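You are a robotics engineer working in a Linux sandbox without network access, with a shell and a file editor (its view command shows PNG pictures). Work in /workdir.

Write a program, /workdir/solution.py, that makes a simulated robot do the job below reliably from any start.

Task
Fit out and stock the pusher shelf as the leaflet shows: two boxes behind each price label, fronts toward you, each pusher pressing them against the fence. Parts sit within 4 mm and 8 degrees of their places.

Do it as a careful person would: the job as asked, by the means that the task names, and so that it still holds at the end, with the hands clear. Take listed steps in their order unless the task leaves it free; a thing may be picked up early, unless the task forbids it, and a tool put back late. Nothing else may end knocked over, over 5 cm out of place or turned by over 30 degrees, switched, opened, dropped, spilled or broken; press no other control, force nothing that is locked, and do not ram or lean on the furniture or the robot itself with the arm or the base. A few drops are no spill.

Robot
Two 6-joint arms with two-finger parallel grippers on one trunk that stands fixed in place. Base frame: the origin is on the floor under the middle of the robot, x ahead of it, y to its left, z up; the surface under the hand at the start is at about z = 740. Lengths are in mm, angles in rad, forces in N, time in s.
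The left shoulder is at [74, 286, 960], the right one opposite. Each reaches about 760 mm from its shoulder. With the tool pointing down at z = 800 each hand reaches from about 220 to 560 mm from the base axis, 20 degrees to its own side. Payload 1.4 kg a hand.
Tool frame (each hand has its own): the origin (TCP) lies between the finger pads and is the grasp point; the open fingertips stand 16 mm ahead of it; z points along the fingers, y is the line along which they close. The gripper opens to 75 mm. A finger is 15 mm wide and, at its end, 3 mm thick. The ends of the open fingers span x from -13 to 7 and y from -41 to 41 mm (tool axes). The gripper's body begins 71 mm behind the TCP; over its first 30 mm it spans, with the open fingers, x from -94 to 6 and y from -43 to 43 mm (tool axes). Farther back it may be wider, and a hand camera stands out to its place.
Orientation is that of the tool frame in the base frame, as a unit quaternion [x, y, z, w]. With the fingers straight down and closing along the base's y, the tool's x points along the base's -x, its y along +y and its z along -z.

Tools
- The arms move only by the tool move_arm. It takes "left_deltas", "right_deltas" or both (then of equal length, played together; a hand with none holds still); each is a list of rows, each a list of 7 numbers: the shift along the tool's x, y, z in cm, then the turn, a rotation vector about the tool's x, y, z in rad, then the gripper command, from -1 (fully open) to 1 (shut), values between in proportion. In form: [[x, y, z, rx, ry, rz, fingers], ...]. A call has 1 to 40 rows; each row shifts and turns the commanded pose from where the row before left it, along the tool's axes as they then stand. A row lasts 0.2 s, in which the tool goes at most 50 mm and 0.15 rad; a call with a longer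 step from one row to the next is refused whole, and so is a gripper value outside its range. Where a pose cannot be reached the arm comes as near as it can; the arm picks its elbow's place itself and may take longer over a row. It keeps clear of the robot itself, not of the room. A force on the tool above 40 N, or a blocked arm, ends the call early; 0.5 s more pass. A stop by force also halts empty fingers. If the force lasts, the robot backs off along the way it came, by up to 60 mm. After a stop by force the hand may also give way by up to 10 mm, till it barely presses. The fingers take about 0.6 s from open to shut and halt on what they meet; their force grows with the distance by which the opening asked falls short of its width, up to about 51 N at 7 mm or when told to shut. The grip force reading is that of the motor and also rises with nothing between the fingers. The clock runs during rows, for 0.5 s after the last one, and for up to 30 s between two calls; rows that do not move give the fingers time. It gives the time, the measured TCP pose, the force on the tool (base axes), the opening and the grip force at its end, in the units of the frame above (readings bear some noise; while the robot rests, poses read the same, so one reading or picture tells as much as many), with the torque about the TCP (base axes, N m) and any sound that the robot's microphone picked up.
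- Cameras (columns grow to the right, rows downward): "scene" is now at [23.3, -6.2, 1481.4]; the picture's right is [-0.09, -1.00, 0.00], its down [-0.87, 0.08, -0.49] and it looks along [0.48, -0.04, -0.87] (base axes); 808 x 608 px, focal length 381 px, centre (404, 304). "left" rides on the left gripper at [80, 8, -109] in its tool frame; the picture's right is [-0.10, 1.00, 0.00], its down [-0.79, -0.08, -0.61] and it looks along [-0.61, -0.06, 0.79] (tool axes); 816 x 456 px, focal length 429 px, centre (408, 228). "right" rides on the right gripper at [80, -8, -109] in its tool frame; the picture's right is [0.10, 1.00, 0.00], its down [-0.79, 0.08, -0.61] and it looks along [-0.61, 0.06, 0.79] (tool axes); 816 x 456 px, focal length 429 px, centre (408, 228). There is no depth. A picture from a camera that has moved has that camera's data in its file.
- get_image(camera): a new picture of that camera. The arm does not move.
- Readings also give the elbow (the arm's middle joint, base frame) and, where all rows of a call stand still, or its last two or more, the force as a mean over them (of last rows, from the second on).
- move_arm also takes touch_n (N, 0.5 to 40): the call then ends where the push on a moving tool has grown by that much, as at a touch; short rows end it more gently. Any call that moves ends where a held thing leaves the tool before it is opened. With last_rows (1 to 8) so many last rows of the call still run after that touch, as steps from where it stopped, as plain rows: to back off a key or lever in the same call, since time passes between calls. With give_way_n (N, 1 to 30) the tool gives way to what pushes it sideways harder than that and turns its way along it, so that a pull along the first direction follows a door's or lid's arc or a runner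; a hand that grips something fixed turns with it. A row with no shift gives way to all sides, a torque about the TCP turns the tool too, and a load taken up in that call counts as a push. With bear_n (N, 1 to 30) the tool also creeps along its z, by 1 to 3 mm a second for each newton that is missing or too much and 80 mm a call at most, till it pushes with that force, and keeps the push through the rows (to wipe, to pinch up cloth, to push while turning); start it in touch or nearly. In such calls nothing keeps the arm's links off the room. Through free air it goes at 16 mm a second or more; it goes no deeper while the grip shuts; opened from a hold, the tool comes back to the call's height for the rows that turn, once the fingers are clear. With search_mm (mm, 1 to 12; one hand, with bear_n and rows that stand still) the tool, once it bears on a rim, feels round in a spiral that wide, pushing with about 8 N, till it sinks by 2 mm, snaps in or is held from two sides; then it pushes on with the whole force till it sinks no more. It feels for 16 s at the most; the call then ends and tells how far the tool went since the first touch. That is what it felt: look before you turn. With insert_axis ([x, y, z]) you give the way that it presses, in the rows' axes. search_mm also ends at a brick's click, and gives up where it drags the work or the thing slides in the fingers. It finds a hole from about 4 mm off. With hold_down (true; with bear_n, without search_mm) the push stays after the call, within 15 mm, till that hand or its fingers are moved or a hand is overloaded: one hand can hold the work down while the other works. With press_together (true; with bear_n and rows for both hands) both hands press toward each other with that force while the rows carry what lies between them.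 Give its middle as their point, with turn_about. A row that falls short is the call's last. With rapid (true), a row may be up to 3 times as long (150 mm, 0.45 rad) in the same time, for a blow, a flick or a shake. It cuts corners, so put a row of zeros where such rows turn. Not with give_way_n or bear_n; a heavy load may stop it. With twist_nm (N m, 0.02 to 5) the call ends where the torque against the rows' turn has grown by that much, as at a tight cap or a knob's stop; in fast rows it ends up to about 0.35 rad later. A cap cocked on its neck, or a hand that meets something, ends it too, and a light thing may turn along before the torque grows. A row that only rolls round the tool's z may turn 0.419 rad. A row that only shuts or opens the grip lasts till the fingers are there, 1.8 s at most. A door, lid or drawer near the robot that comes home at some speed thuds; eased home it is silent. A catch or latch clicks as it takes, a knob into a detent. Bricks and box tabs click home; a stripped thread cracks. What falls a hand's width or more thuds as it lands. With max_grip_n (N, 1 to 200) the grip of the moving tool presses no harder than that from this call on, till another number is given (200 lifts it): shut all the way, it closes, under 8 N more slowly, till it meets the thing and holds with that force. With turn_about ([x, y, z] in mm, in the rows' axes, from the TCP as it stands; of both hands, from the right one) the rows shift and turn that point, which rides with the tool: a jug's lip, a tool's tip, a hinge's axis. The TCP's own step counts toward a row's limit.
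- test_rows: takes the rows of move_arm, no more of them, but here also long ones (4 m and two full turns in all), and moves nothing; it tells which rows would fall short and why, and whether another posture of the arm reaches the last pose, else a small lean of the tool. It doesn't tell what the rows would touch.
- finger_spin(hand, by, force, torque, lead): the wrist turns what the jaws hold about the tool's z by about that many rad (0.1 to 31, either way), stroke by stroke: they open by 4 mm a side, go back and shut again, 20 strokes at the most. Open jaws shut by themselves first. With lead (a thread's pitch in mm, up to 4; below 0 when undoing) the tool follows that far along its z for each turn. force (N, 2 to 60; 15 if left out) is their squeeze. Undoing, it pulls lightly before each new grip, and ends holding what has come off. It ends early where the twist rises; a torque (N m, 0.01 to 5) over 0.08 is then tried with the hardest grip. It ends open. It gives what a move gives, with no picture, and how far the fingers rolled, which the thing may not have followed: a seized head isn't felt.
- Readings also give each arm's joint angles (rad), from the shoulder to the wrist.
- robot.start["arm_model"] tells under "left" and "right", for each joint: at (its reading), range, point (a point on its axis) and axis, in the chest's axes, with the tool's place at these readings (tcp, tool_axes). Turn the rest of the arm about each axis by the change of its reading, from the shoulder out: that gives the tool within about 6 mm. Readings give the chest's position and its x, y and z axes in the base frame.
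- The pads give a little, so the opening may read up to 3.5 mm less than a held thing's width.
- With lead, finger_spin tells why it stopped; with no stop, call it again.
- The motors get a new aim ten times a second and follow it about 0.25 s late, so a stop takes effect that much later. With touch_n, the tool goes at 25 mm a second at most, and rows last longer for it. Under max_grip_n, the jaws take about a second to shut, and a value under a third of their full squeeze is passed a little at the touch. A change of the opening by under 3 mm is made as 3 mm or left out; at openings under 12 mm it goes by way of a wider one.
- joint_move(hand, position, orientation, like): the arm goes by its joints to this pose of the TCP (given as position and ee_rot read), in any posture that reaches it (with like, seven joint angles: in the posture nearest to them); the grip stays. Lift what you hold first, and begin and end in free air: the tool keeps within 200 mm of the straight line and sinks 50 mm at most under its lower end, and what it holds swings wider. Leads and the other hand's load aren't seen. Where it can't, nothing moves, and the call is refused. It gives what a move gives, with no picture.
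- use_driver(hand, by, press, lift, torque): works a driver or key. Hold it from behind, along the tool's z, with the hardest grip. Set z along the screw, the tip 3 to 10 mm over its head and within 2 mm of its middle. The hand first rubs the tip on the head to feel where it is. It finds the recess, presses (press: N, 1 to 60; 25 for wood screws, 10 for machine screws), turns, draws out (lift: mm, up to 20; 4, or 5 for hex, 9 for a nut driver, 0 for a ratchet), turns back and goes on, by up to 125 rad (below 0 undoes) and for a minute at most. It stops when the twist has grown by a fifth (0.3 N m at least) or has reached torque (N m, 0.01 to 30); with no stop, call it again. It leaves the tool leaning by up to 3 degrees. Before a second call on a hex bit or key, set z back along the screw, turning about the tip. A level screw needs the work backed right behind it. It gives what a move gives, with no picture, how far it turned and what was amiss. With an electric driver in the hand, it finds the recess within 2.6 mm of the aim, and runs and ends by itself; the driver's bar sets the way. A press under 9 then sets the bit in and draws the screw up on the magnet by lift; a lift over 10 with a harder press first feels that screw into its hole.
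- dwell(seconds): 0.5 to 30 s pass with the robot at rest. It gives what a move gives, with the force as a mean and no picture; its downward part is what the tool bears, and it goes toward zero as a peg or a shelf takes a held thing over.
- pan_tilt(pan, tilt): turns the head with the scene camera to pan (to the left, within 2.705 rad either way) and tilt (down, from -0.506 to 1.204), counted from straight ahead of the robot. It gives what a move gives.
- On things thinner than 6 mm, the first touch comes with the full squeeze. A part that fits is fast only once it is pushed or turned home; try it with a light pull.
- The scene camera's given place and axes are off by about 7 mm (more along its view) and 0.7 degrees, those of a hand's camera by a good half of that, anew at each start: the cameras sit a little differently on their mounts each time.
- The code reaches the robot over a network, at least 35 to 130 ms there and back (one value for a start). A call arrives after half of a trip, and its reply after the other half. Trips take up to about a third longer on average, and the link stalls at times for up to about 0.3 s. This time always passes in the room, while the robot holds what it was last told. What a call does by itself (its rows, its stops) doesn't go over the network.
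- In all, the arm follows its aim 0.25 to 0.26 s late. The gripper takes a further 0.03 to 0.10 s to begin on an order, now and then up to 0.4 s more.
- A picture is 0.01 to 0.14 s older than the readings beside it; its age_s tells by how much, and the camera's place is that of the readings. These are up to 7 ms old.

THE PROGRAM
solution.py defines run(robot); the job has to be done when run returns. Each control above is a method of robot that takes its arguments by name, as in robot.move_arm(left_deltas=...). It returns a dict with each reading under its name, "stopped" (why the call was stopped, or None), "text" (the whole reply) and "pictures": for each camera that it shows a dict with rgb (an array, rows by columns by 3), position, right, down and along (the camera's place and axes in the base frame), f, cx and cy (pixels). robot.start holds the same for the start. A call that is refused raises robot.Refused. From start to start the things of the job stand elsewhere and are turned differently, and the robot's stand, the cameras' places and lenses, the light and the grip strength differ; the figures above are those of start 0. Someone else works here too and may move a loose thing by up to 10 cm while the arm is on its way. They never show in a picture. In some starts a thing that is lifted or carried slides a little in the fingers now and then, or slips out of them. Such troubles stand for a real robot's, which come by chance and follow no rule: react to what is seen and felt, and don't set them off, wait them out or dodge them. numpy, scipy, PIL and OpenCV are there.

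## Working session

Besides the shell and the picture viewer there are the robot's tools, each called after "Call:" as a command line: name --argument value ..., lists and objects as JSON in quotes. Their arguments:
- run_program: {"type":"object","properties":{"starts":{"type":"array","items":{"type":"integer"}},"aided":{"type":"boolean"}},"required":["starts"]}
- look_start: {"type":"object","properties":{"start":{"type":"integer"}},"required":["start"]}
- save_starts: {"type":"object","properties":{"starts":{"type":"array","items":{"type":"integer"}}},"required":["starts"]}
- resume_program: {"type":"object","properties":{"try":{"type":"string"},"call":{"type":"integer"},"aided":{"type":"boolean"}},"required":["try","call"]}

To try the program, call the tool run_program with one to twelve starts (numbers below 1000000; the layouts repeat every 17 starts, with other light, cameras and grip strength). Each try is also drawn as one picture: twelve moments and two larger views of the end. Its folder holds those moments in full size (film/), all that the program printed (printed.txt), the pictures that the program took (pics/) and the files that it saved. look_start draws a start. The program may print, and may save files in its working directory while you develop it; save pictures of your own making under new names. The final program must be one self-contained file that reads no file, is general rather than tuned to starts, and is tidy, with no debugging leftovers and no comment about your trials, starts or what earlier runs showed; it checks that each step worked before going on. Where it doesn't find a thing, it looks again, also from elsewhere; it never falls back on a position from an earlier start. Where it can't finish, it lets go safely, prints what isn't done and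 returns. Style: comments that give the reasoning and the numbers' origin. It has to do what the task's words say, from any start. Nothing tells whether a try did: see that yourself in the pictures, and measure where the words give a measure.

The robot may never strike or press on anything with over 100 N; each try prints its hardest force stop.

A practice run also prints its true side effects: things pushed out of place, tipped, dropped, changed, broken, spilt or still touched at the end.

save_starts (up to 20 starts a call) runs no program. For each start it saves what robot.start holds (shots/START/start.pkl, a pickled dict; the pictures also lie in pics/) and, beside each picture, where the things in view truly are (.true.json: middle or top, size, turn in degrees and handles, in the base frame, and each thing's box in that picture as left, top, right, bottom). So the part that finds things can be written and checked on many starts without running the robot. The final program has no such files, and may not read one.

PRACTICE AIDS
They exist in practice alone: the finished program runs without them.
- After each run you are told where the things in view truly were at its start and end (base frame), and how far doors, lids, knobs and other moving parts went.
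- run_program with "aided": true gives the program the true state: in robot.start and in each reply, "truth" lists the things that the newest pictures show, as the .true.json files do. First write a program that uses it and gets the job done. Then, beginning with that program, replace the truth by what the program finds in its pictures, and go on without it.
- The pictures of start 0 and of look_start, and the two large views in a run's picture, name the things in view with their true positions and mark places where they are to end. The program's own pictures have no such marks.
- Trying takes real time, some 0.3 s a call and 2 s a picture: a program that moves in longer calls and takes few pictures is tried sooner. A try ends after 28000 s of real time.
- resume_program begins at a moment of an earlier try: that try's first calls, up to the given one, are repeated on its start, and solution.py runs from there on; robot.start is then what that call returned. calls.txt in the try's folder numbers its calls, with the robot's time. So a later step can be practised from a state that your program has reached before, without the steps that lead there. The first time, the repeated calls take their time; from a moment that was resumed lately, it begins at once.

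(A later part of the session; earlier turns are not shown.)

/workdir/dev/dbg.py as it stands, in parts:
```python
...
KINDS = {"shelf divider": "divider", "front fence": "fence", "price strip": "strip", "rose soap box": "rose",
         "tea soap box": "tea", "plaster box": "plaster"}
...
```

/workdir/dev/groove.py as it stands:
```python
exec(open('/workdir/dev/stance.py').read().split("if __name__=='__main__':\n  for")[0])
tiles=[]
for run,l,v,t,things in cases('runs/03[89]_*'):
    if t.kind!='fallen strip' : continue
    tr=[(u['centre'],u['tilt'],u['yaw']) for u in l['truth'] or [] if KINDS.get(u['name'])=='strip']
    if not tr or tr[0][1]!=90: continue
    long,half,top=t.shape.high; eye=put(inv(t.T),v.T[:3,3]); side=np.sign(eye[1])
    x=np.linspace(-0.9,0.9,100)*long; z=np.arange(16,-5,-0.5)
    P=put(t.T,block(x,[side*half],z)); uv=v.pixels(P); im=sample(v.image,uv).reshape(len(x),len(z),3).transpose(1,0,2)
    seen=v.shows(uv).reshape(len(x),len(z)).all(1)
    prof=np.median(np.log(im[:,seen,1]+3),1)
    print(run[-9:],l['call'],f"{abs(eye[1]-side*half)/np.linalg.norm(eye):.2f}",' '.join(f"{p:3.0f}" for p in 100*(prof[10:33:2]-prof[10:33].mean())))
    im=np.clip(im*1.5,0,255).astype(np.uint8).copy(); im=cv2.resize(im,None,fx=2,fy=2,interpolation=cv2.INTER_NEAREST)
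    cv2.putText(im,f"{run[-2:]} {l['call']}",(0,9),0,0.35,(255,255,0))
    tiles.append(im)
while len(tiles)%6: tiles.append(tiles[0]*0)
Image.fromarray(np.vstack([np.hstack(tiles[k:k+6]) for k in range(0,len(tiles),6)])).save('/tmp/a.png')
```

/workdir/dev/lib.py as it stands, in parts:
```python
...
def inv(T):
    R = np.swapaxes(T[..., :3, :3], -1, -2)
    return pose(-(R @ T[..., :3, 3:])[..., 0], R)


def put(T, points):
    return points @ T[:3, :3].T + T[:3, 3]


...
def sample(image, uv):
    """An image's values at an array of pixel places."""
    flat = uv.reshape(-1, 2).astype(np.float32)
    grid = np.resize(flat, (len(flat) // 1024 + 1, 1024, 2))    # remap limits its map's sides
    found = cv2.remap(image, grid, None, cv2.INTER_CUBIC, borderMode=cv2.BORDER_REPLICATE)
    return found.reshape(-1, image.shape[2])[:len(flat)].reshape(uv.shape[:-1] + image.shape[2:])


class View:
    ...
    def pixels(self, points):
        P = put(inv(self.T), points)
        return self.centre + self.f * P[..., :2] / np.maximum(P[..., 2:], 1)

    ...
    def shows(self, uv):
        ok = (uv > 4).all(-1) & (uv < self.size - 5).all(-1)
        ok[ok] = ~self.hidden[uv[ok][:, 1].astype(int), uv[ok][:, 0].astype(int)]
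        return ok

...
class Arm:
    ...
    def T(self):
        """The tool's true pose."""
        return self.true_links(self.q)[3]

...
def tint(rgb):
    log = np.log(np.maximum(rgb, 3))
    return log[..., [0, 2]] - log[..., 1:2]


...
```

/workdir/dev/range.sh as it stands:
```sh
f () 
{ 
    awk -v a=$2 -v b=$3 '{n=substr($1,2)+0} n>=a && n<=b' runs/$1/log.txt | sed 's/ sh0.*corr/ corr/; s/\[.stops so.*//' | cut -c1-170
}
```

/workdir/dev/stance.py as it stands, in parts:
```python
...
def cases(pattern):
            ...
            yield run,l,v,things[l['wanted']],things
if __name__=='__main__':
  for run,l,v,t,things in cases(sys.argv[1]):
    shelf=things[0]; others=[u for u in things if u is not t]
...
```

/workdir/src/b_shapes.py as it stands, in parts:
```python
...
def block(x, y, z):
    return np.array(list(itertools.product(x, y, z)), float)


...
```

Call:
run_program --starts '[2,6,7,9,13,14]' --aided true

```text
start 2: the program ran to its end; ended at 1040 s after 627 calls; force stops 0; side effects: none; picture: runs/040_start2/film.png
truly, at the start (base frame, mm): shelf divider middle [433.0, -164.0, 773.0], turned -87.0 degrees; shelf divider middle [300.0, -256.0, 773.0], turned -102.0 degrees; shelf divider middle [502.0, -287.0, 773.0], turned -92.0 degrees; shelf divider middle [508.0, -402.0, 773.0], turned -114.0 degrees; front fence middle [296.0, 124.0, 763.0], turned -87.0 degrees; rose soap box middle [269.0, 379.0, 781.0], turned -89.0 degrees; rose soap box middle [441.0, 330.0, 781.0], turned -83.0 degrees; tea soap box middle [359.0, 316.0, 781.0], turned -88.0 degrees; tea soap box middle [553.0, 352.0, 781.0], turned -92.0 degrees; plaster box middle [362.0, 482.0, 785.0], turned -91.0 degrees; plaster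 box middle [485.0, 474.0, 785.0], turned -94.0 degrees; price strip middle [235.0, -26.0, 755.0], turned -89.0 degrees; left pusher middle [406.0, 150.0, 788.0], slid to -0.0 (shut 0.0, open 135.0); right pusher middle [406.0, -76.0, 788.0], slid to -0.0 (shut 0.0, open 135.0); middle pusher middle [406.0, 24.0, 788.0], slid to -0.0 (shut 0.0, open 135.0)
truly, at the end (base frame, mm): shelf divider middle [433.0, -164.0, 773.0], turned -87.0 degrees; shelf divider middle [300.0, -256.0, 773.0], turned -102.0 degrees; shelf divider middle [502.0, -287.0, 773.0], turned -92.0 degrees; shelf divider middle [508.0, -402.0, 773.0], turned -114.0 degrees; front fence middle [387.0, 50.0, 773.0], turned -90.0 degrees; rose soap box middle [269.0, 379.0, 781.0], turned -89.0 degrees; rose soap box middle [441.0, 330.0, 781.0], turned -83.0 degrees; tea soap box middle [359.0, 316.0, 781.0], turned -88.0 degrees; tea soap box middle [553.0, 352.0, 781.0], turned -92.0 degrees; price strip middle [320.0, 54.0, 755.0], turned -90.0 degrees; middle pusher middle [406.0, 24.0, 788.0], slid to -0.0 (shut 0.0, open 135.0); left pusher middle [406.0, 150.0, 788.0], slid to -0.0 (shut 0.0, open 135.0); right pusher middle [406.0, -76.0, 788.0], slid to -0.0 (shut 0.0, open 135.0); leaflet middle [737.0, -17.0, 873.0], turned -89.0 degrees
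truly, parts that move: left pusher slides from 0 (shut) to 135 (open) mm: -0 at the start, -0 to -0 on the way, -0 at the end; right pusher slides from 0 (shut) to 135 (open) mm: -0 at the start, -0 to -0 on the way, -0 at the end; middle pusher slides from 0 (shut) to 135 (open) mm: -0 at the start, -0 to -0 on the way, -0 at the end
drop at 157 2
price strip: the strip has slipped out of the fingers
drop at 192 1
price strip: the strip has slipped out of the fingers
  up 204 fa [306.  61. 740.  92.] [([306.0, 55.0, 745.0], -88.0, 90)]
drop at 322 0
price strip: the strip has slipped out of the fingers
  up 334 fa [286. 113. 740.  96.] [([287.0, 107.0, 745.0], -84.0, 90)]
drop at 451 2
price strip: the strip has slipped out of the fingers
  up 463 fa [319.  60. 740. -90.] [([319.0, 54.0, 745.0], -90.0, 90)]
drop at 542 1
price strip: the strip has slipped out of the fingers
price strip: the way leads out of reach
fine
real 833 cpu 279 calls 627

start 6: the program ran to its end; ended at 621 s after 356 calls; force stops 0; side effects: none; picture: runs/040_start6/film.png
truly, at the start (base frame, mm): shelf divider middle [426.0, -339.0, 773.0], turned -88.0 degrees; shelf divider middle [415.0, -406.0, 773.0], turned -91.0 degrees; shelf divider middle [501.0, -449.0, 773.0], turned -89.0 degrees; shelf divider middle [408.0, -548.0, 773.0], turned -101.0 degrees; front fence middle [371.0, -85.0, 763.0], turned -95.0 degrees; rose soap box middle [356.0, 204.0, 781.0], turned -90.0 degrees; rose soap box middle [491.0, 166.0, 781.0], turned -94.0 degrees; tea soap box middle [428.0, 206.0, 781.0], turned -90.0 degrees; tea soap box middle [596.0, 205.0, 781.0], turned 68.0 degrees; plaster box middle [435.0, 356.0, 785.0], turned -76.0 degrees; plaster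 box middle [621.0, 337.0, 785.0], turned -100.0 degrees; price strip middle [327.0, -62.0, 755.0], turned -90.0 degrees; right pusher middle [456.0, -226.0, 788.0], slid to -0.0 (shut 0.0, open 135.0); left pusher middle [456.0, 0.0, 788.0], slid to -0.0 (shut 0.0, open 135.0); middle pusher middle [456.0, -126.0, 788.0], slid to -0.0 (shut 0.0, open 135.0)
truly, at the end (base frame, mm): shelf divider middle [426.0, -339.0, 773.0], turned -88.0 degrees; shelf divider middle [415.0, -406.0, 773.0], turned -91.0 degrees; shelf divider middle [501.0, -449.0, 773.0], turned -89.0 degrees; shelf divider middle [408.0, -548.0, 773.0], turned -101.0 degrees; front fence middle [437.0, -100.0, 773.0], turned -90.0 degrees; rose soap box middle [356.0, 204.0, 781.0], turned -90.0 degrees; rose soap box middle [491.0, 166.0, 781.0], turned -94.0 degrees; tea soap box middle [428.0, 206.0, 781.0], turned -90.0 degrees; tea soap box middle [596.0, 205.0, 781.0], turned 68.0 degrees; plaster box middle [435.0, 356.0, 785.0], turned -76.0 degrees; plaster box middle [621.0, 337.0, 785.0], turned -100.0 degrees; price strip middle [408.0, -107.0, 777.0], turned -90.0 degrees; right pusher middle [456.0, -226.0, 788.0], slid to -0.0 (shut 0.0, open 135.0)
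truly, parts that move: right pusher slides from 0 (shut) to 135 (open) mm: -0 at the start, -0 to -0 on the way, -0 at the end; left pusher slides from 0 (shut) to 135 (open) mm: -0 at the start, -0 to -0 on the way, -0 at the end; middle pusher slides from 0 (shut) to 135 (open) mm: -0 at the start, -0 to -0 on the way, -0 at the end
drop at 155 2
price strip: the strip has slipped out of the fingers
drop at 188 1
price strip: the strip has slipped out of the fingers
drop at 226 0
price strip: the strip has slipped out of the fingers
  up 239 fa [ 348. -137.  740.  -82.] [([345.0, -129.0, 745.0], -81.0, 90)]
drop at 325 2
price strip: the strip has slipped out of the fingers
  up 337 st [ 433. -110.  740.   89.] [([408.0, -107.0, 777.0], -90.0, 26)]
price strip: no room to stand the strip up
  up 344 st [ 432. -110.  740.   89.] [([408.0, -107.0, 777.0], -90.0, 26)]
price strip: no room to stand the strip up
  up 352 st [ 432. -110.  740.   89.] [([408.0, -107.0, 777.0], -90.0, 26)]
price strip: no room to stand the strip up
given up [([408.0, -107.0, 777.0], -90.0, 26)]
real 592 cpu 208 calls 356

start 7: the program ran to its end; ended at 488 s after 290 calls; force stops 0; side effects: none; picture: runs/040_start7/film.png
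truly, at the start (base frame, mm): shelf divider middle [576.0, -231.0, 773.0], turned -79.0 degrees; shelf divider middle [571.0, -309.0, 773.0], turned -94.0 degrees; shelf divider middle [472.0, -359.0, 773.0], turned -92.0 degrees; shelf divider middle [530.0, -443.0, 773.0], turned -66.0 degrees; front fence middle [426.0, -33.0, 763.0], turned -92.0 degrees; rose soap box middle [359.0, 276.0, 781.0], turned -76.0 degrees; rose soap box middle [536.0, 297.0, 781.0], turned -83.0 degrees; tea soap box middle [445.0, 286.0, 781.0], turned -80.0 degrees; tea soap box middle [709.0, 312.0, 781.0], turned -117.0 degrees; plaster box middle [399.0, 421.0, 785.0], turned -89.0 degrees; plaster box middle [579.0, 429.0, 785.0], turned -95.0 degrees; price strip middle [337.0, -26.0, 755.0], turned 87.0 degrees; right pusher middle [506.0, -126.0, 788.0], slid to -0.0 (shut 0.0, open 135.0); middle pusher middle [506.0, -26.0, 788.0], slid to -0.0 (shut 0.0, open 135.0); left pusher middle [506.0, 100.0, 788.0], slid to -0.0 (shut 0.0, open 135.0)
truly, at the end (base frame, mm): shelf divider middle [576.0, -231.0, 773.0], turned -79.0 degrees; shelf divider middle [571.0, -309.0, 773.0], turned -94.0 degrees; shelf divider middle [472.0, -359.0, 773.0], turned -92.0 degrees; shelf divider middle [530.0, -443.0, 773.0], turned -66.0 degrees; front fence middle [487.0, 0.0, 773.0], turned -90.0 degrees; rose soap box middle [359.0, 276.0, 781.0], turned -76.0 degrees; rose soap box middle [536.0, 297.0, 781.0], turned -83.0 degrees; tea soap box middle [445.0, 286.0, 781.0], turned -80.0 degrees; tea soap box middle [709.0, 312.0, 781.0], turned -117.0 degrees; plaster box middle [399.0, 421.0, 785.0], turned -89.0 degrees; plaster box middle [579.0, 429.0, 785.0], turned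 -95.0 degrees; price strip middle [434.0, 6.0, 745.0], turned -91.0 degrees
truly, parts that move: right pusher slides from 0 (shut) to 135 (open) mm: -0 at the start, -0 to -0 on the way, -0 at the end; middle pusher slides from 0 (shut) to 135 (open) mm: -0 at the start, -0 to -0 on the way, -0 at the end; left pusher slides from 0 (shut) to 135 (open) mm: -0 at the start, -0 to -0 on the way, -0 at the end
drop at 191 2
price strip: the strip has slipped out of the fingers
price strip: the fingers missed
price strip: the fingers missed
price strip: the fingers missed
given up [([434.0, 6.0, 745.0], -91.0, 90)]
real 459 cpu 146 calls 290

start 9: the program ran to its end; ended at 1524 s after 937 calls; force stops 0; side effects: none; picture: runs/040_start9/film.png
truly, at the start (base frame, mm): shelf divider middle [435.0, -228.0, 773.0], turned -98.0 degrees; shelf divider middle [441.0, -289.0, 773.0], turned -91.0 degrees; shelf divider middle [342.0, -354.0, 773.0], turned -99.0 degrees; shelf divider middle [450.0, -465.0, 773.0], turned -122.0 degrees; front fence middle [316.0, -29.0, 763.0], turned -90.0 degrees; rose soap box middle [271.0, 301.0, 781.0], turned -94.0 degrees; rose soap box middle [443.0, 293.0, 781.0], turned 120.0 degrees; tea soap box middle [346.0, 292.0, 781.0], turned 94.0 degrees; tea soap box middle [600.0, 311.0, 781.0], turned -75.0 degrees; plaster box middle [290.0, 445.0, 785.0], turned -90.0 degrees; plaster box middle [571.0, 448.0, 785.0], turned -55.0 degrees; price strip middle [239.0, -61.0, 755.0], turned 86.0 degrees; right pusher middle [406.0, -126.0, 788.0], slid to -0.0 (shut 0.0, open 135.0); middle pusher middle [406.0, -26.0, 788.0], slid to -0.0 (shut 0.0, open 135.0); left pusher middle [406.0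, 100.0, 788.0], slid to -0.0 (shut 0.0, open 135.0)
truly, at the end (base frame, mm): shelf divider middle [435.0, -228.0, 773.0], turned -98.0 degrees; shelf divider middle [441.0, -289.0, 773.0], turned -91.0 degrees; shelf divider middle [342.0, -354.0, 773.0], turned -99.0 degrees; shelf divider middle [450.0, -465.0, 773.0], turned -122.0 degrees; front fence middle [387.0, -1.0, 773.0], turned -90.0 degrees; rose soap box middle [271.0, 301.0, 781.0], turned -94.0 degrees; rose soap box middle [443.0, 293.0, 781.0], turned 120.0 degrees; tea soap box middle [346.0, 292.0, 781.0], turned 94.0 degrees; tea soap box middle [600.0, 311.0, 781.0], turned -75.0 degrees; plaster box middle [290.0, 445.0, 785.0], turned -90.0 degrees; plaster box middle [571.0, 448.0, 785.0], turned -55.0 degrees; price strip middle [311.0, -153.0, 755.0], turned 90.0 degrees; right pusher middle [406.0, -126.0, 788.0], slid to -0.0 (shut 0.0, open 135.0); middle pusher middle [406.0, -26.0, 788.0], slid to -0.0 (shut 0.0, open 135.0); left pusher middle [406.0, 100.0, 788.0], slid to -0.0 (shut 0.0, open 135.0)
truly, parts that move: right pusher slides from 0 (shut) to 135 (open) mm: -0 at the start, -0 to -0 on the way, -0 at the end; middle pusher slides from 0 (shut) to 135 (open) mm: -0 at the start, -0 to -0 on the way, -0 at the end; left pusher slides from 0 (shut) to 135 (open) mm: -0 at the start, -0 to -0 on the way, -0 at the end
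drop at 186 2
price strip: the strip has slipped out of the fingers
  up 198 fa [334.   4. 740.  90.] [([327.0, -2.0, 745.0], -89.0, 90)]
drop at 282 1
price strip: the strip has slipped out of the fingers
  up 294 fa [348.  10. 740.  90.] [([341.0, 4.0, 745.0], -90.0, 90)]
  up 319 fa [337.  34. 740.  90.] [([330.0, 28.0, 745.0], -90.0, 90)]
drop at 417 0
price strip: the strip has slipped out of the fingers
  up 429 fa [279. -22. 740. -93.] [([272.0, -28.0, 745.0], -92.0, 90)]
drop at 509 2
price strip: the strip has slipped out of the fingers
  up 522 fa [335.  12. 740.  93.] [([329.0, 6.0, 745.0], -87.0, 90)]
drop at 606 1
price strip: the strip has slipped out of the fingers
  up 618 fa [348.  11. 740.  90.] [([341.0, 5.0, 745.0], -89.0, 90)]
  up 645 fa [336.  38. 740.  90.] [([329.0, 32.0, 745.0], -90.0, 90)]
drop at 768 0
price strip: the strip has slipped out of the fingers
  up 781 fa [273. -36. 740. -99.] [([267.0, -42.0, 745.0], -99.0, 90)]
price strip: the fallen strip has slipped out of the fingers
  up 808 fa [275. -40. 740. -99.] [([269.0, -46.0, 745.0], -99.0, 90)]
fine
real 1125 cpu 415 calls 937

start 13: the program ran to its end; ended at 1230 s after 766 calls; force stops 0; side effects: none; picture: runs/040_start13/film.png
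truly, at the start (base frame, mm): shelf divider middle [423.0, -276.0, 773.0], turned -84.0 degrees; shelf divider middle [413.0, -325.0, 773.0], turned -92.0 degrees; shelf divider middle [421.0, -410.0, 773.0], turned -105.0 degrees; shelf divider middle [252.0, -491.0, 773.0], turned -92.0 degrees; front fence middle [265.0, -46.0, 763.0], turned -88.0 degrees; rose soap box middle [252.0, 217.0, 781.0], turned -92.0 degrees; rose soap box middle [384.0, 210.0, 781.0], turned -91.0 degrees; tea soap box middle [323.0, 230.0, 781.0], turned -92.0 degrees; tea soap box middle [498.0, 257.0, 781.0], turned 2.0 degrees; plaster box middle [210.0, 339.0, 785.0], turned -85.0 degrees; plaster box middle [282.0, 387.0, 785.0], turned -115.0 degrees; price strip middle [222.0, -129.0, 755.0], turned -88.0 degrees; right pusher middle [356.0, -176.0, 788.0], slid to -0.0 (shut 0.0, open 135.0); left pusher middle [356.0, 50.0, 788.0], slid to -0.0 (shut 0.0, open 135.0); middle pusher middle [356.0, -76.0, 788.0], slid to -0.0 (shut 0.0, open 135.0); leaflet middle [688.0, -49.0, 873.0], turned -93.0 degrees
truly, at the end (base frame, mm): shelf divider middle [423.0, -276.0, 773.0], turned -84.0 degrees; shelf divider middle [413.0, -325.0, 773.0], turned -92.0 degrees; shelf divider middle [421.0, -410.0, 773.0], turned -105.0 degrees; shelf divider middle [252.0, -491.0, 773.0], turned -92.0 degrees; front fence middle [337.0, -51.0, 773.0], turned -90.0 degrees; rose soap box middle [384.0, 210.0, 781.0], turned -91.0 degrees; tea soap box middle [323.0, 230.0, 781.0], turned -92.0 degrees; tea soap box middle [498.0, 257.0, 781.0], turned 2.0 degrees; plaster box middle [210.0, 339.0, 785.0], turned -85.0 degrees; plaster box middle [282.0, 387.0, 785.0], turned -115.0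 degrees; price strip middle [273.0, -138.0, 755.0], turned -89.0 degrees; middle pusher middle [356.0, -76.0, 788.0], slid to -0.0 (shut 0.0, open 135.0); right pusher middle [356.0, -176.0, 788.0], slid to -0.0 (shut 0.0, open 135.0); leaflet middle [688.0, -49.0, 873.0], turned -93.0 degrees
truly, parts that move: right pusher slides from 0 (shut) to 135 (open) mm: -0 at the start, -0 to -0 on the way, -0 at the end; left pusher slides from 0 (shut) to 135 (open) mm: -0 at the start, -0 to -0 on the way, -0 at the end; middle pusher slides from 0 (shut) to 135 (open) mm: -0 at the start, -0 to -0 on the way, -0 at the end
drop at 152 2
price strip: the strip has slipped out of the fingers
drop at 185 1
price strip: the strip has slipped out of the fingers
  up 197 fa [279. -60. 740.  88.] [([285.0, -52.0, 745.0], -91.0, 90)]
drop at 316 0
price strip: the strip has slipped out of the fingers
  up 328 fa [255. -29. 740.  94.] [([261.0, -23.0, 745.0], -86.0, 90)]
drop at 405 2
price strip: the strip has slipped out of the fingers
  up 417 fa [270. -56. 740.  86.] [([276.0, -49.0, 745.0], 87.0, 90)]
drop at 526 1
price strip: the strip has slipped out of the fingers
  up 538 fa [268. -54. 740. -88.] [([275.0, -47.0, 745.0], 93.0, 90)]
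drop at 651 0
price strip: the strip has slipped out of the fingers
  up 663 fa [266. -55. 740. -90.] [([272.0, -48.0, 745.0], -89.0, 90)]
fine
real 894 cpu 279 calls 766

start 14: the program ran to its end; ended at 1123 s after 693 calls; force stops 0; side effects: none; picture: runs/040_start14/film.png
truly, at the start (base frame, mm): shelf divider middle [436.0, -138.0, 773.0], turned -87.0 degrees; shelf divider middle [428.0, -197.0, 773.0], turned -76.0 degrees; shelf divider middle [395.0, -262.0, 773.0], turned -94.0 degrees; shelf divider middle [448.0, -340.0, 773.0], turned -114.0 degrees; front fence middle [367.0, 89.0, 763.0], turned -94.0 degrees; rose soap box middle [356.0, 361.0, 781.0], turned -95.0 degrees; rose soap box middle [497.0, 391.0, 781.0], turned -86.0 degrees; tea soap box middle [420.0, 367.0, 781.0], turned -90.0 degrees; tea soap box middle [663.0, 441.0, 781.0], turned 104.0 degrees; plaster box middle [420.0, 527.0, 785.0], turned 150.0 degrees; plaster box middle [519.0, 520.0, 785.0], turned -117.0 degrees; price strip middle [286.0, 44.0, 755.0], turned 91.0 degrees; right pusher middle [456.0, -26.0, 788.0], slid to -0.0 (shut 0.0, open 135.0); middle pusher middle [456.0, 74.0, 788.0], slid to -0.0 (shut 0.0, open 135.0); left pusher middle [456.0, 200.0, 788.0], slid to -0.0 (shut 0.0, open 135.0)
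truly, at the end (base frame, mm): 
truly, parts that move: right pusher slides from 0 (shut) to 135 (open) mm: -0 at the start, -0 to -0 on the way, -0 at the end; middle pusher slides from 0 (shut) to 135 (open) mm: -0 at the start, -0 to -0 on the way, -0 at the end; left pusher slides from 0 (shut) to 135 (open) mm: -0 at the start, -0 to -0 on the way, -0 at the end
drop at 164 2
price strip: the strip has slipped out of the fingers
  up 177 fa [378. 106. 740.  90.] [([382.0, 101.0, 745.0], -90.0, 90)]
drop at 263 1
price strip: the strip has slipped out of the fingers
drop at 303 0
price strip: the strip has slipped out of the fingers
  up 315 fa [315. 155. 740.  95.] [([320.0, 150.0, 745.0], 95.0, 90)]
drop at 401 2
price strip: the strip has slipped out of the fingers
  up 414 fa [380. 102. 740.  93.] [([383.0, 97.0, 745.0], -87.0, 90)]
price strip: the fallen strip is not where it was
  up 434 fa [314. 115. 740.  93.] [([318.0, 111.0, 745.0], -87.0, 90)]
drop at 520 1
price strip: the strip has slipped out of the fingers
drop at 586 0
price strip: the strip has slipped out of the fingers
  up 599 fa [348. 100. 740.  84.] [([352.0, 95.0, 745.0], -97.0, 90)]
fine
real 843 cpu 250 calls 693
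```

```bash
cd /workdir; grep -h -E "groove|stance|TILTED.*180" runs/040_*/log.txt | cut -c1-150; . dev/range.sh; f 040_start7 191 240 | cut -c1-200; f 040_start6 325 340 | cut -c1-200; f 040_start14 414 436 | cut -c1-200
```

```text
[165 269]    stance strip 0.74 159 strip [308.9 -57.5 750.    0.   -0.  -90.7] 0.69 245
[197 314]    groove -1.0 0.005437851
[328 529]    groove -1.0 0.025149345
[417 680]    groove -1.0 -0.011929512
[470 764] TILTED {'name': 'price strip', 'centre': [276.0, -65.0, 755.0], 'size': [328.0, 11.0, 30.0], 'yaw': -89.0, 'tilt': 180, 'foot_top_z': [740.0
[504 815] TILTED {'name': 'price strip', 'centre': [280.0, -223.0, 755.0], 'size': [328.0, 11.0, 30.0], 'yaw': -89.0, 'tilt': 180, 'foot_top_z': [740.
[538 879]    groove -1.0 0.16916704
[663 1077]    groove -1.0 0.15443897
[177 309]    groove -1.0 -0.09410572
[272 456] TILTED {'name': 'price strip', 'centre': [379.0, 103.0, 755.0], 'size': [328.0, 11.0, 30.0], 'yaw': -89.0, 'tilt': 180, 'foot_top_z': [740.0
[315 535]    groove -1.0 -0.10171461
[414 683]    groove -1.0 -0.15575075
[434 718]    groove -1.0 -0.05393648
[532 868]    stance strip 0.59 118 strip [418.8  96.2 750.   -0.   -0.  -87.5] 0.41 193
[532 868]    stance strip 0.41 193 strip [411.3 107.6 758.4   0.   -3.  -89.8] 0.67 259
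[599 968]    groove -1.0 0.036571026
[169 296]    stance strip 0.7 159 strip [364.2  55.3 750.    0.    0.  -90. ] 0.62 246
[204 356]    groove -1.0 -0.022934437
[334 573]    groove -1.0 0.044312477
[389 657] TILTED {'name': 'price strip', 'centre': [282.0, 119.0, 755.0], 'size': [328.0, 11.0, 30.0], 'yaw': 90.0, 'tilt': 180, 'foot_top_z': [740.0,
[424 722] TILTED {'name': 'price strip', 'centre': [284.0, 118.0, 755.0], 'size': [328.0, 11.0, 30.0], 'yaw': -90.0, 'tilt': 180, 'foot_top_z': [740.0
[463 791]    groove -1.0 0.1239171
[554 929]    stance strip 0.61 118 fallen strip [372.6  64.7 740.    0.   -0.  -89.9] 0.55 155
[554 929]    stance fallen strip 0.55 155 strip [364.   52.5 758.3   0.    3.  -89.8] 0.64 249
[168 297]    stance strip 0.49 113 strip [ 417.2 -106.7  750.    -0.     0.   -90.9] 0.37 249
[168 297]    stance strip 0.37 249 strip [ 417.9 -107.1  758.4    0.    -3.   -90.7] 0.53 252
[200 348]    stance strip 0.61 161 strip [ 416.9 -109.1  750.     0.    -0.   -90.6] 0.53 249
[239 412]    groove -1.0 0.09742069
[206 352]    stance fallen strip 0.36 223 strip [456.2   7.5 750.    0.    0.  -90.3] 0.4 301
[234 401]    stance strip 0.37 241 strip [467.7  11.9 750.    0.    0.  -90.1] 0.43 241
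[198 346]    groove -1.0 -0.049819946
[294 495]    groove -1.0 -0.07947683
[319 542]    groove -1.0 -0.08739519
[429 705]    groove -1.0 0.2080729
[522 849]    groove -1.0 -0.104771614
[618 997]    groove -1.0 -0.10057211
[645 1046]    groove -1.0 -0.108380795
[781 1282]    groove -1.0 0.114319324
[808 1328]    groove -1.0 0.11606884
[866 1411] TILTED {'name': 'price strip', 'centre': [267.0, -49.0, 755.0], 'size': [328.0, 11.0, 30.0], 'yaw': -99.0, 'tilt': 180, 'foot_top_z': [740.
[197 323]    rss 380
[200 328]    found strip 0.41 False
[200 328]    or fallen strip 0.67
[200 328] TILTED {'name': 'price strip', 'centre': [443.0, 5.0, 750.0], 'size': [328.0, 11.0, 30.0], 'yaw': -90.0, 'tilt': 110, 'foot_top_z': [740.0, 761.0]}
[200 328]   OFF fallen strip None true-est [ 0.4 -3.7  4.6] dyaw 0.0 tilt 110 (est 0)
[200 328] survey: pushers [np.float64(0.0), np.float64(0.0), np.float64(0.0)] missing []
[203 343]   look l corr [-0.44  0.14  1.33 -0.02 -0.18 -0.07] true-est [0.9 2.1 4.6] dyaw 0.3 tilt 110 (est 0) w=74.9
[206 352]   look l corr [ 0.46  0.07  1.09  0.05 -0.01  0.02] true-est [  1.8 -12.3   4.6] dyaw 0.3 tilt 110 (est 0) w=74.9
[206 352]    stance fallen strip 0.36 223 strip [456.2   7.5 750.    0.    0.  -90.3] 0.4 301
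[206 352] STEP price strip
[206 352] leg right strip [456.2   7.5 750.   -0.   -0.   89.7] [  0.   0.  30. 180.  10. 180.] 0 relay [ 417.4 -117.1  740.     0.     0.   112.5]
[212 366]   look r corr [-0.53  0.36  0.    0.03 -0.09 -0.01] true-est [  4.9  17.3 -15. ] dyaw 179.9 tilt 110 (est 0) w=15.8
[215 369]   look r corr [-0.35  0.28  0.1   0.02  0.01 -0.07] true-est [  4.7  18.5 -15. ] dyaw -179.6 tilt 110 (est 0) w=15.8
[221 374]    at grip [-1.91 -1.5  -1.69 -0.02 -0.05 -0.07] 0.5
[226 380]    rss 380
[231 387] TILTED {'name': 'price strip', 'centre': [434.0, 6.0, 745.0], 'size': [328.0, 11.0, 30.0], 'yaw': -91.0, 'tilt': 90, 'foot_top_z': [740.0, 751.0]}
[231 387]   OFF strip None true-est [  6.   29.4 -20. ] dyaw -0.9 tilt 90 (est 0)
[231 387] survey: pushers [np.float64(0.0), np.float64(0.0), np.float64(0.0)] missing []
[234 401]   look l corr [ 0.14 -0.42 -0.41  0.06 -0.09 -0.09] true-est [  3.2  26.9 -20. ] dyaw -1.1 tilt 90 (est 0) w=74.9
[234 401]    stance strip 0.37 241 strip [467.7  11.9 750.    0.    0.  -90.1] 0.43 241
[234 401] STEP price strip
[234 401] leg right strip [467.7  11.9 750.   -0.   -0.   89.9] [ 15.   0.  30. 180.  10. 180.] 0 relay [ 417.4 -117.1  740.     0.     0.   112.5]
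[239 417]    RESTING 0.5
[331 554]    rss 398
[334 559]    found strip 0.17 False
[334 559]    or strip 0.17
[334 559] TILTED {'name': 'price strip', 'centre': [408.0, -107.0, 777.0], 'size': [328.0, 11.0, 30.0], 'yaw': -90.0, 'tilt': 26, 'foot_top_z': [759.0, 796.0]}
[334 559]   OFF strip None true-est [ 6.  -5.8 22. ] dyaw 0.3 tilt 26 (est 0)
[334 559] survey: pushers [np.float64(0.0), np.float64(-0.0), np.float64(0.0)] missing []
[337 570]   look r corr [-0.01  0.18  0.3  -0.03 -0.07 -0.01] true-est [  6.2 -22.2  22. ] dyaw 0.3 tilt 26 (est 0) w=50.2
[337 570] STEP price strip
[340 579]    rss 398
[414 683]   look l corr [-0.52  0.8  -0.13 -0.07 -0.05 -0.09] true-est [-0.6 -0.4 -0.4] dyaw 0.4 tilt 90 (est 0) w=19.9
[414 683]    groove -1.0 -0.15575075
[414 683] STEP price strip
[417 689] leg left fallen strip [379.6 101.6 740.   -0.    0.   93. ] [ 60.    0.   18.5 180.    0.  180. ] goal [ 340.    0.  890.   45.    0. -150.]
[421 695]   look l corr [ 0.37  0.75 -0.22 -0.07 -0.    0.02] true-est [ 0.9  0.3 -0.4] dyaw 0.4 tilt 90 (est 0) w=44.0
[423 697]    RESTING 1.1
[425 698]   look l corr [ 0.18  0.22  0.33 -0.02 -0.1  -0.01] true-est [17.8 64.6 -0.4] dyaw 0.4 tilt 90 (est 0) w=44.0
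[428 703]    rss 375
[431 707]    found strip 0.44 False
[431 707]    or fallen strip 0.8
[431 707] TILTED {'name': 'price strip', 'centre': [318.0, 111.0, 745.0], 'size': [328.0, 11.0, 30.0], 'yaw': -87.0, 'tilt': 90, 'foot_top_z': [740.0, 751.0]}
[431 707] survey: pushers [np.float64(0.0), np.float64(0.0), np.float64(-0.0)] missing []
[434 718]   look l corr [ 0.23 -0.02 -0.39  0.02  0.02 -0.07] true-est [-0.4  0.4 -0.4] dyaw 0.2 tilt 90 (est 0) w=54.0
[434 718]    groove -1.0 -0.05393648
[434 718] STEP price strip
```

```bash
cd /workdir; grep -c "tilt': 180" runs/03[89]_*/log.txt; sed -i "s#runs/03\[89\]_\*#runs/040_*#" dev/groove.py; OMP_NUM_THREADS=1 python3 dev/groove.py
```

```text
runs/038_start0/log.txt:0
runs/038_start13/log.txt:0
runs/038_start2/log.txt:0
runs/038_start7/log.txt:0
runs/039_start1/log.txt:0
runs/039_start13/log.txt:1
runs/039_start2/log.txt:0
runs/039_start6/log.txt:0
runs/039_start7/log.txt:0
runs/039_start9/log.txt:4
0_start13 197 0.38  33  18   5  -3  -7  -8 -10 -13 -15 -10   4  23
0_start13 328 0.32  43  32  20   7  -7 -15 -18 -18 -21 -18  -4  17
0_start13 417 0.36  41  26  12  -0  -9 -12 -12 -13 -17 -17  -3  22
0_start13 538 0.39  23  10  -1  -9 -14 -16 -17 -16  -9   2  24  39
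0_start13 663 0.38  34  22   9  -2 -10 -14 -16 -19 -19  -9  11  31
0_start14 177 0.60  32  12   1  -1  -4  -6  -9 -12 -16 -20   4  39
0_start14 315 0.53  36  18   6  -1  -4  -7 -11 -14 -18 -20   1  33
0_start14 414 0.57  40  19   6   2  -0  -6  -9 -11 -14 -23 -12  30
0_start14 434 0.54  33  14   1  -3  -5  -6  -9 -13 -19 -18   7  38
0_start14 599 0.54  41  27  12 -14 -25 -21 -12  -7 -10 -14   4  42
40_start2 204 0.54  36  17   4  -0  -3  -8 -10 -13 -19 -17   3  28
40_start2 334 0.55  46  27   9 -12 -21 -20 -13 -12 -17 -17   7  45
40_start2 463 0.60  49  36  18  -3 -26 -30 -18 -11  -6 -12  -4  30
40_start6 239 0.54  46  35  25  10  -7 -18 -22 -18 -14 -13 -11   2
40_start9 198 0.60  32  13   2  -1  -2  -6  -9 -11 -16 -19   3  34
40_start9 294 0.61  33  14   3  -1  -3  -6  -8 -10 -14 -19  -2  30
40_start9 319 0.62  31  12   2  -0  -2  -5  -8 -11 -15 -20   1  34
40_start9 429 0.38  30  16   4  -3  -9 -14 -19 -19 -14  -2  15  31
40_start9 522 0.60  35  15   3   0  -2  -6  -9 -12 -16 -22  -1  34
40_start9 618 0.59  35  18   4  -0  -2  -4  -8 -10 -14 -19  -7  24
40_start9 645 0.61  31  12   2   0  -2  -5  -8 -11 -16 -19   1  35
40_start9 781 0.35  29  12   0  -4  -7  -9 -12 -15 -15  -8  14  33
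40_start9 808 0.36  29  12   1  -5  -8 -10 -13 -16 -17  -5  15  34
```

View /tmp/a.png

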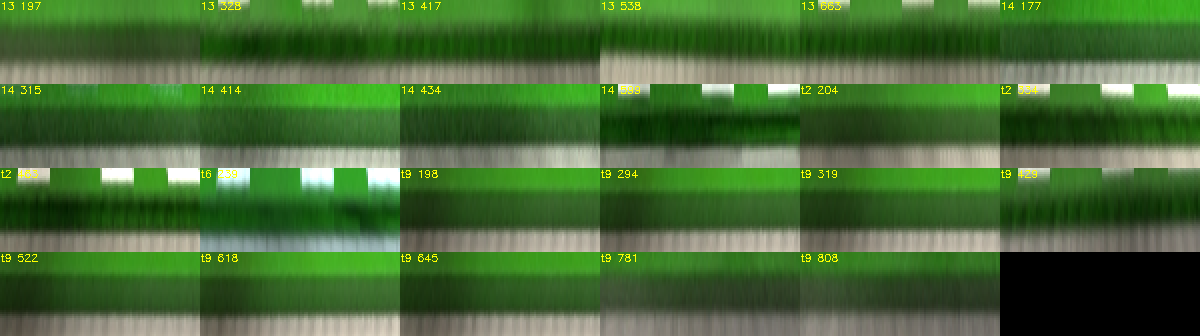

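```bash
cd /workdir; cat > dev/groove2.py <<'EOF'
exec(open('/workdir/dev/stance.py').read().split("if __name__=='__main__':\n  for")[0])
FOOT={'039_start13':(299,558,687,785),'039_start9':(317,443),'040_start13':(328,417,538,663),'040_start14':(599,),'040_start2':(334,463),'040_start6':(239,),'040_start9':(429,)}
rows=[]
for run,l,v,t,things in itertools.chain(cases('runs/03[89]_*'),cases('runs/040_*')):
    if t.kind!='fallen strip' : continue
    tr=[(u['centre'],u['tilt'],u['yaw']) for u in l['truth'] or [] if KINDS.get(u['name'])=='strip']
    if not tr or tr[0][1]!=90: continue
    long,half,top=t.shape.high; eye=put(inv(t.T),v.T[:3,3]); side=np.sign(eye[1])
    x=np.linspace(-0.9,0.9,200)*long; z=np.arange(1,10.1,1)
    uv=v.pixels(put(t.T,block(x,[side*half],z))); im=sample(v.image,uv).reshape(len(x),len(z),3)
    seen=v.shows(uv).reshape(len(x),len(z)).all(1)
    uv=v.pixels(put(t.T,block(x,[-side*5,0,side*5],[top]))); face=sample(v.image,uv)[v.shows(uv)]
    sat=-np.median(tint(im[seen]).mean(-1),0); ref=-np.percentile(tint(face).mean(-1),30)
    sp=np.median(np.abs(np.diff(np.log(im[seen][...,1]+3),axis=0)),0)
    rows.append((l['call'] in FOOT.get(run[5:],()),sat.max()/ref,f"{run[-9:]} {l['call']} {abs(eye[1]-side*half)/np.linalg.norm(eye):.2f} ref {ref:.2f} sat {sat.max():.2f} {sat[2:7].max()/ref:.2f} speckle {sp.max():.3f}"))
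for r in sorted(rows): print(r[0],f"{r[1]:.2f}",r[2])
EOF
OMP_NUM_THREADS=1 python3 dev/groove2.py
```

```text
False 0.67 40_start9 808 0.36 ref 1.16 sat 0.78 0.39 speckle 0.031
False 0.69 40_start9 781 0.35 ref 1.12 sat 0.77 0.39 speckle 0.032
False 0.70 38_start0 185 0.55 ref 1.39 sat 0.98 0.60 speckle 0.024
False 0.70 38_start0 301 0.55 ref 1.40 sat 0.98 0.60 speckle 0.027
False 0.70 38_start0 426 0.55 ref 1.40 sat 0.98 0.61 speckle 0.025
False 0.72 38_start0 608 0.54 ref 1.41 sat 1.01 0.59 speckle 0.027
False 0.73 39_start1 178 0.53 ref 1.41 sat 1.03 0.56 speckle 0.017
False 0.73 39_start1 385 0.53 ref 1.43 sat 1.05 0.59 speckle 0.021
False 0.73 39_start1 606 0.54 ref 1.40 sat 1.03 0.58 speckle 0.025
False 0.74 38_start0 211 0.40 ref 1.19 sat 0.88 0.49 speckle 0.065
False 0.76 0_start14 177 0.60 ref 1.41 sat 1.07 0.58 speckle 0.043
False 0.76 39_start7 496 0.52 ref 1.22 sat 0.92 0.65 speckle 0.020
False 0.76 39_start1 485 0.54 ref 1.36 sat 1.03 0.58 speckle 0.021
False 0.76 39_start1 584 0.54 ref 1.38 sat 1.05 0.59 speckle 0.017
False 0.77 0_start14 414 0.57 ref 1.36 sat 1.04 0.61 speckle 0.034
False 0.80 39_start1 710 0.55 ref 1.30 sat 1.04 0.58 speckle 0.028
False 0.80 39_start7 602 0.51 ref 1.18 sat 0.94 0.67 speckle 0.030
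False 0.80 40_start9 618 0.59 ref 1.25 sat 1.00 0.65 speckle 0.030
False 0.81 39_start7 210 0.55 ref 1.24 sat 1.00 0.67 speckle 0.023
False 0.81 0_start14 434 0.54 ref 1.29 sat 1.04 0.62 speckle 0.040
False 0.81 39_start1 281 0.54 ref 1.31 sat 1.06 0.60 speckle 0.023
False 0.81 39_start7 308 0.52 ref 1.19 sat 0.97 0.70 speckle 0.011
False 0.81 38_start2 652 0.56 ref 1.24 sat 1.01 0.64 speckle 0.023
False 0.82 38_start2 386 0.55 ref 1.20 sat 0.98 0.64 speckle 0.021
False 0.82 39_start7 471 0.53 ref 1.20 sat 0.98 0.66 speckle 0.018
False 0.82 38_start2 260 0.55 ref 1.20 sat 0.99 0.66 speckle 0.028
False 0.82 40_start9 294 0.61 ref 1.28 sat 1.05 0.66 speckle 0.034
False 0.82 39_start7 335 0.52 ref 1.20 sat 0.98 0.67 speckle 0.025
False 0.82 40_start9 645 0.61 ref 1.30 sat 1.07 0.65 speckle 0.047
False 0.83 40_start9 319 0.62 ref 1.28 sat 1.06 0.66 speckle 0.047
False 0.83 40_start9 522 0.60 ref 1.28 sat 1.06 0.65 speckle 0.040
False 0.83 40_start9 198 0.60 ref 1.27 sat 1.06 0.66 speckle 0.044
False 0.83 38_start2 520 0.56 ref 1.20 sat 0.99 0.64 speckle 0.021
False 0.83 39_start9 701 0.55 ref 1.23 sat 1.02 0.66 speckle 0.024
False 0.83 9_start13 164 0.39 ref 1.06 sat 0.88 0.59 speckle 0.024
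False 0.84 0_start13 197 0.38 ref 1.07 sat 0.89 0.61 speckle 0.023
False 0.84 39_start9 215 0.56 ref 1.22 sat 1.02 0.66 speckle 0.024
False 0.84 39_start9 672 0.55 ref 1.24 sat 1.05 0.67 speckle 0.026
False 0.84 40_start2 204 0.54 ref 1.18 sat 1.00 0.65 speckle 0.026
False 0.84 8_start13 159 0.37 ref 1.05 sat 0.89 0.61 speckle 0.024
False 0.85 9_start13 425 0.39 ref 1.04 sat 0.88 0.60 speckle 0.023
False 0.87 39_start9 800 0.55 ref 1.22 sat 1.05 0.64 speckle 0.028
False 0.87 0_start14 315 0.53 ref 1.24 sat 1.08 0.66 speckle 0.045
False 0.96 39_start9 578 0.55 ref 1.09 sat 1.05 0.69 speckle 0.028
True 1.32 40_start6 239 0.54 ref 1.23 sat 1.63 1.32 speckle 0.018
True 1.38 0_start13 538 0.39 ref 1.00 sat 1.38 1.38 speckle 0.036
True 1.43 40_start2 334 0.55 ref 1.04 sat 1.49 1.43 speckle 0.054
True 1.46 39_start9 443 0.55 ref 1.15 sat 1.68 1.46 speckle 0.040
True 1.47 0_start13 417 0.36 ref 1.08 sat 1.60 1.47 speckle 0.038
True 1.48 40_start2 463 0.60 ref 1.23 sat 1.83 1.48 speckle 0.049
True 1.51 40_start9 429 0.38 ref 0.96 sat 1.45 1.51 speckle 0.043
True 1.52 0_start14 599 0.54 ref 1.29 sat 1.96 1.52 speckle 0.044
True 1.54 9_start13 687 0.39 ref 0.98 sat 1.51 1.54 speckle 0.037
True 1.55 39_start9 317 0.55 ref 1.13 sat 1.75 1.55 speckle 0.052
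True 1.64 9_start13 785 0.38 ref 0.95 sat 1.56 1.64 speckle 0.039
True 1.64 0_start13 663 0.38 ref 0.95 sat 1.55 1.64 speckle 0.039
True 1.82 9_start13 558 0.31 ref 0.94 sat 1.72 1.82 speckle 0.039
True 1.95 0_start13 328 0.32 ref 0.88 sat 1.73 1.95 speckle 0.027
```

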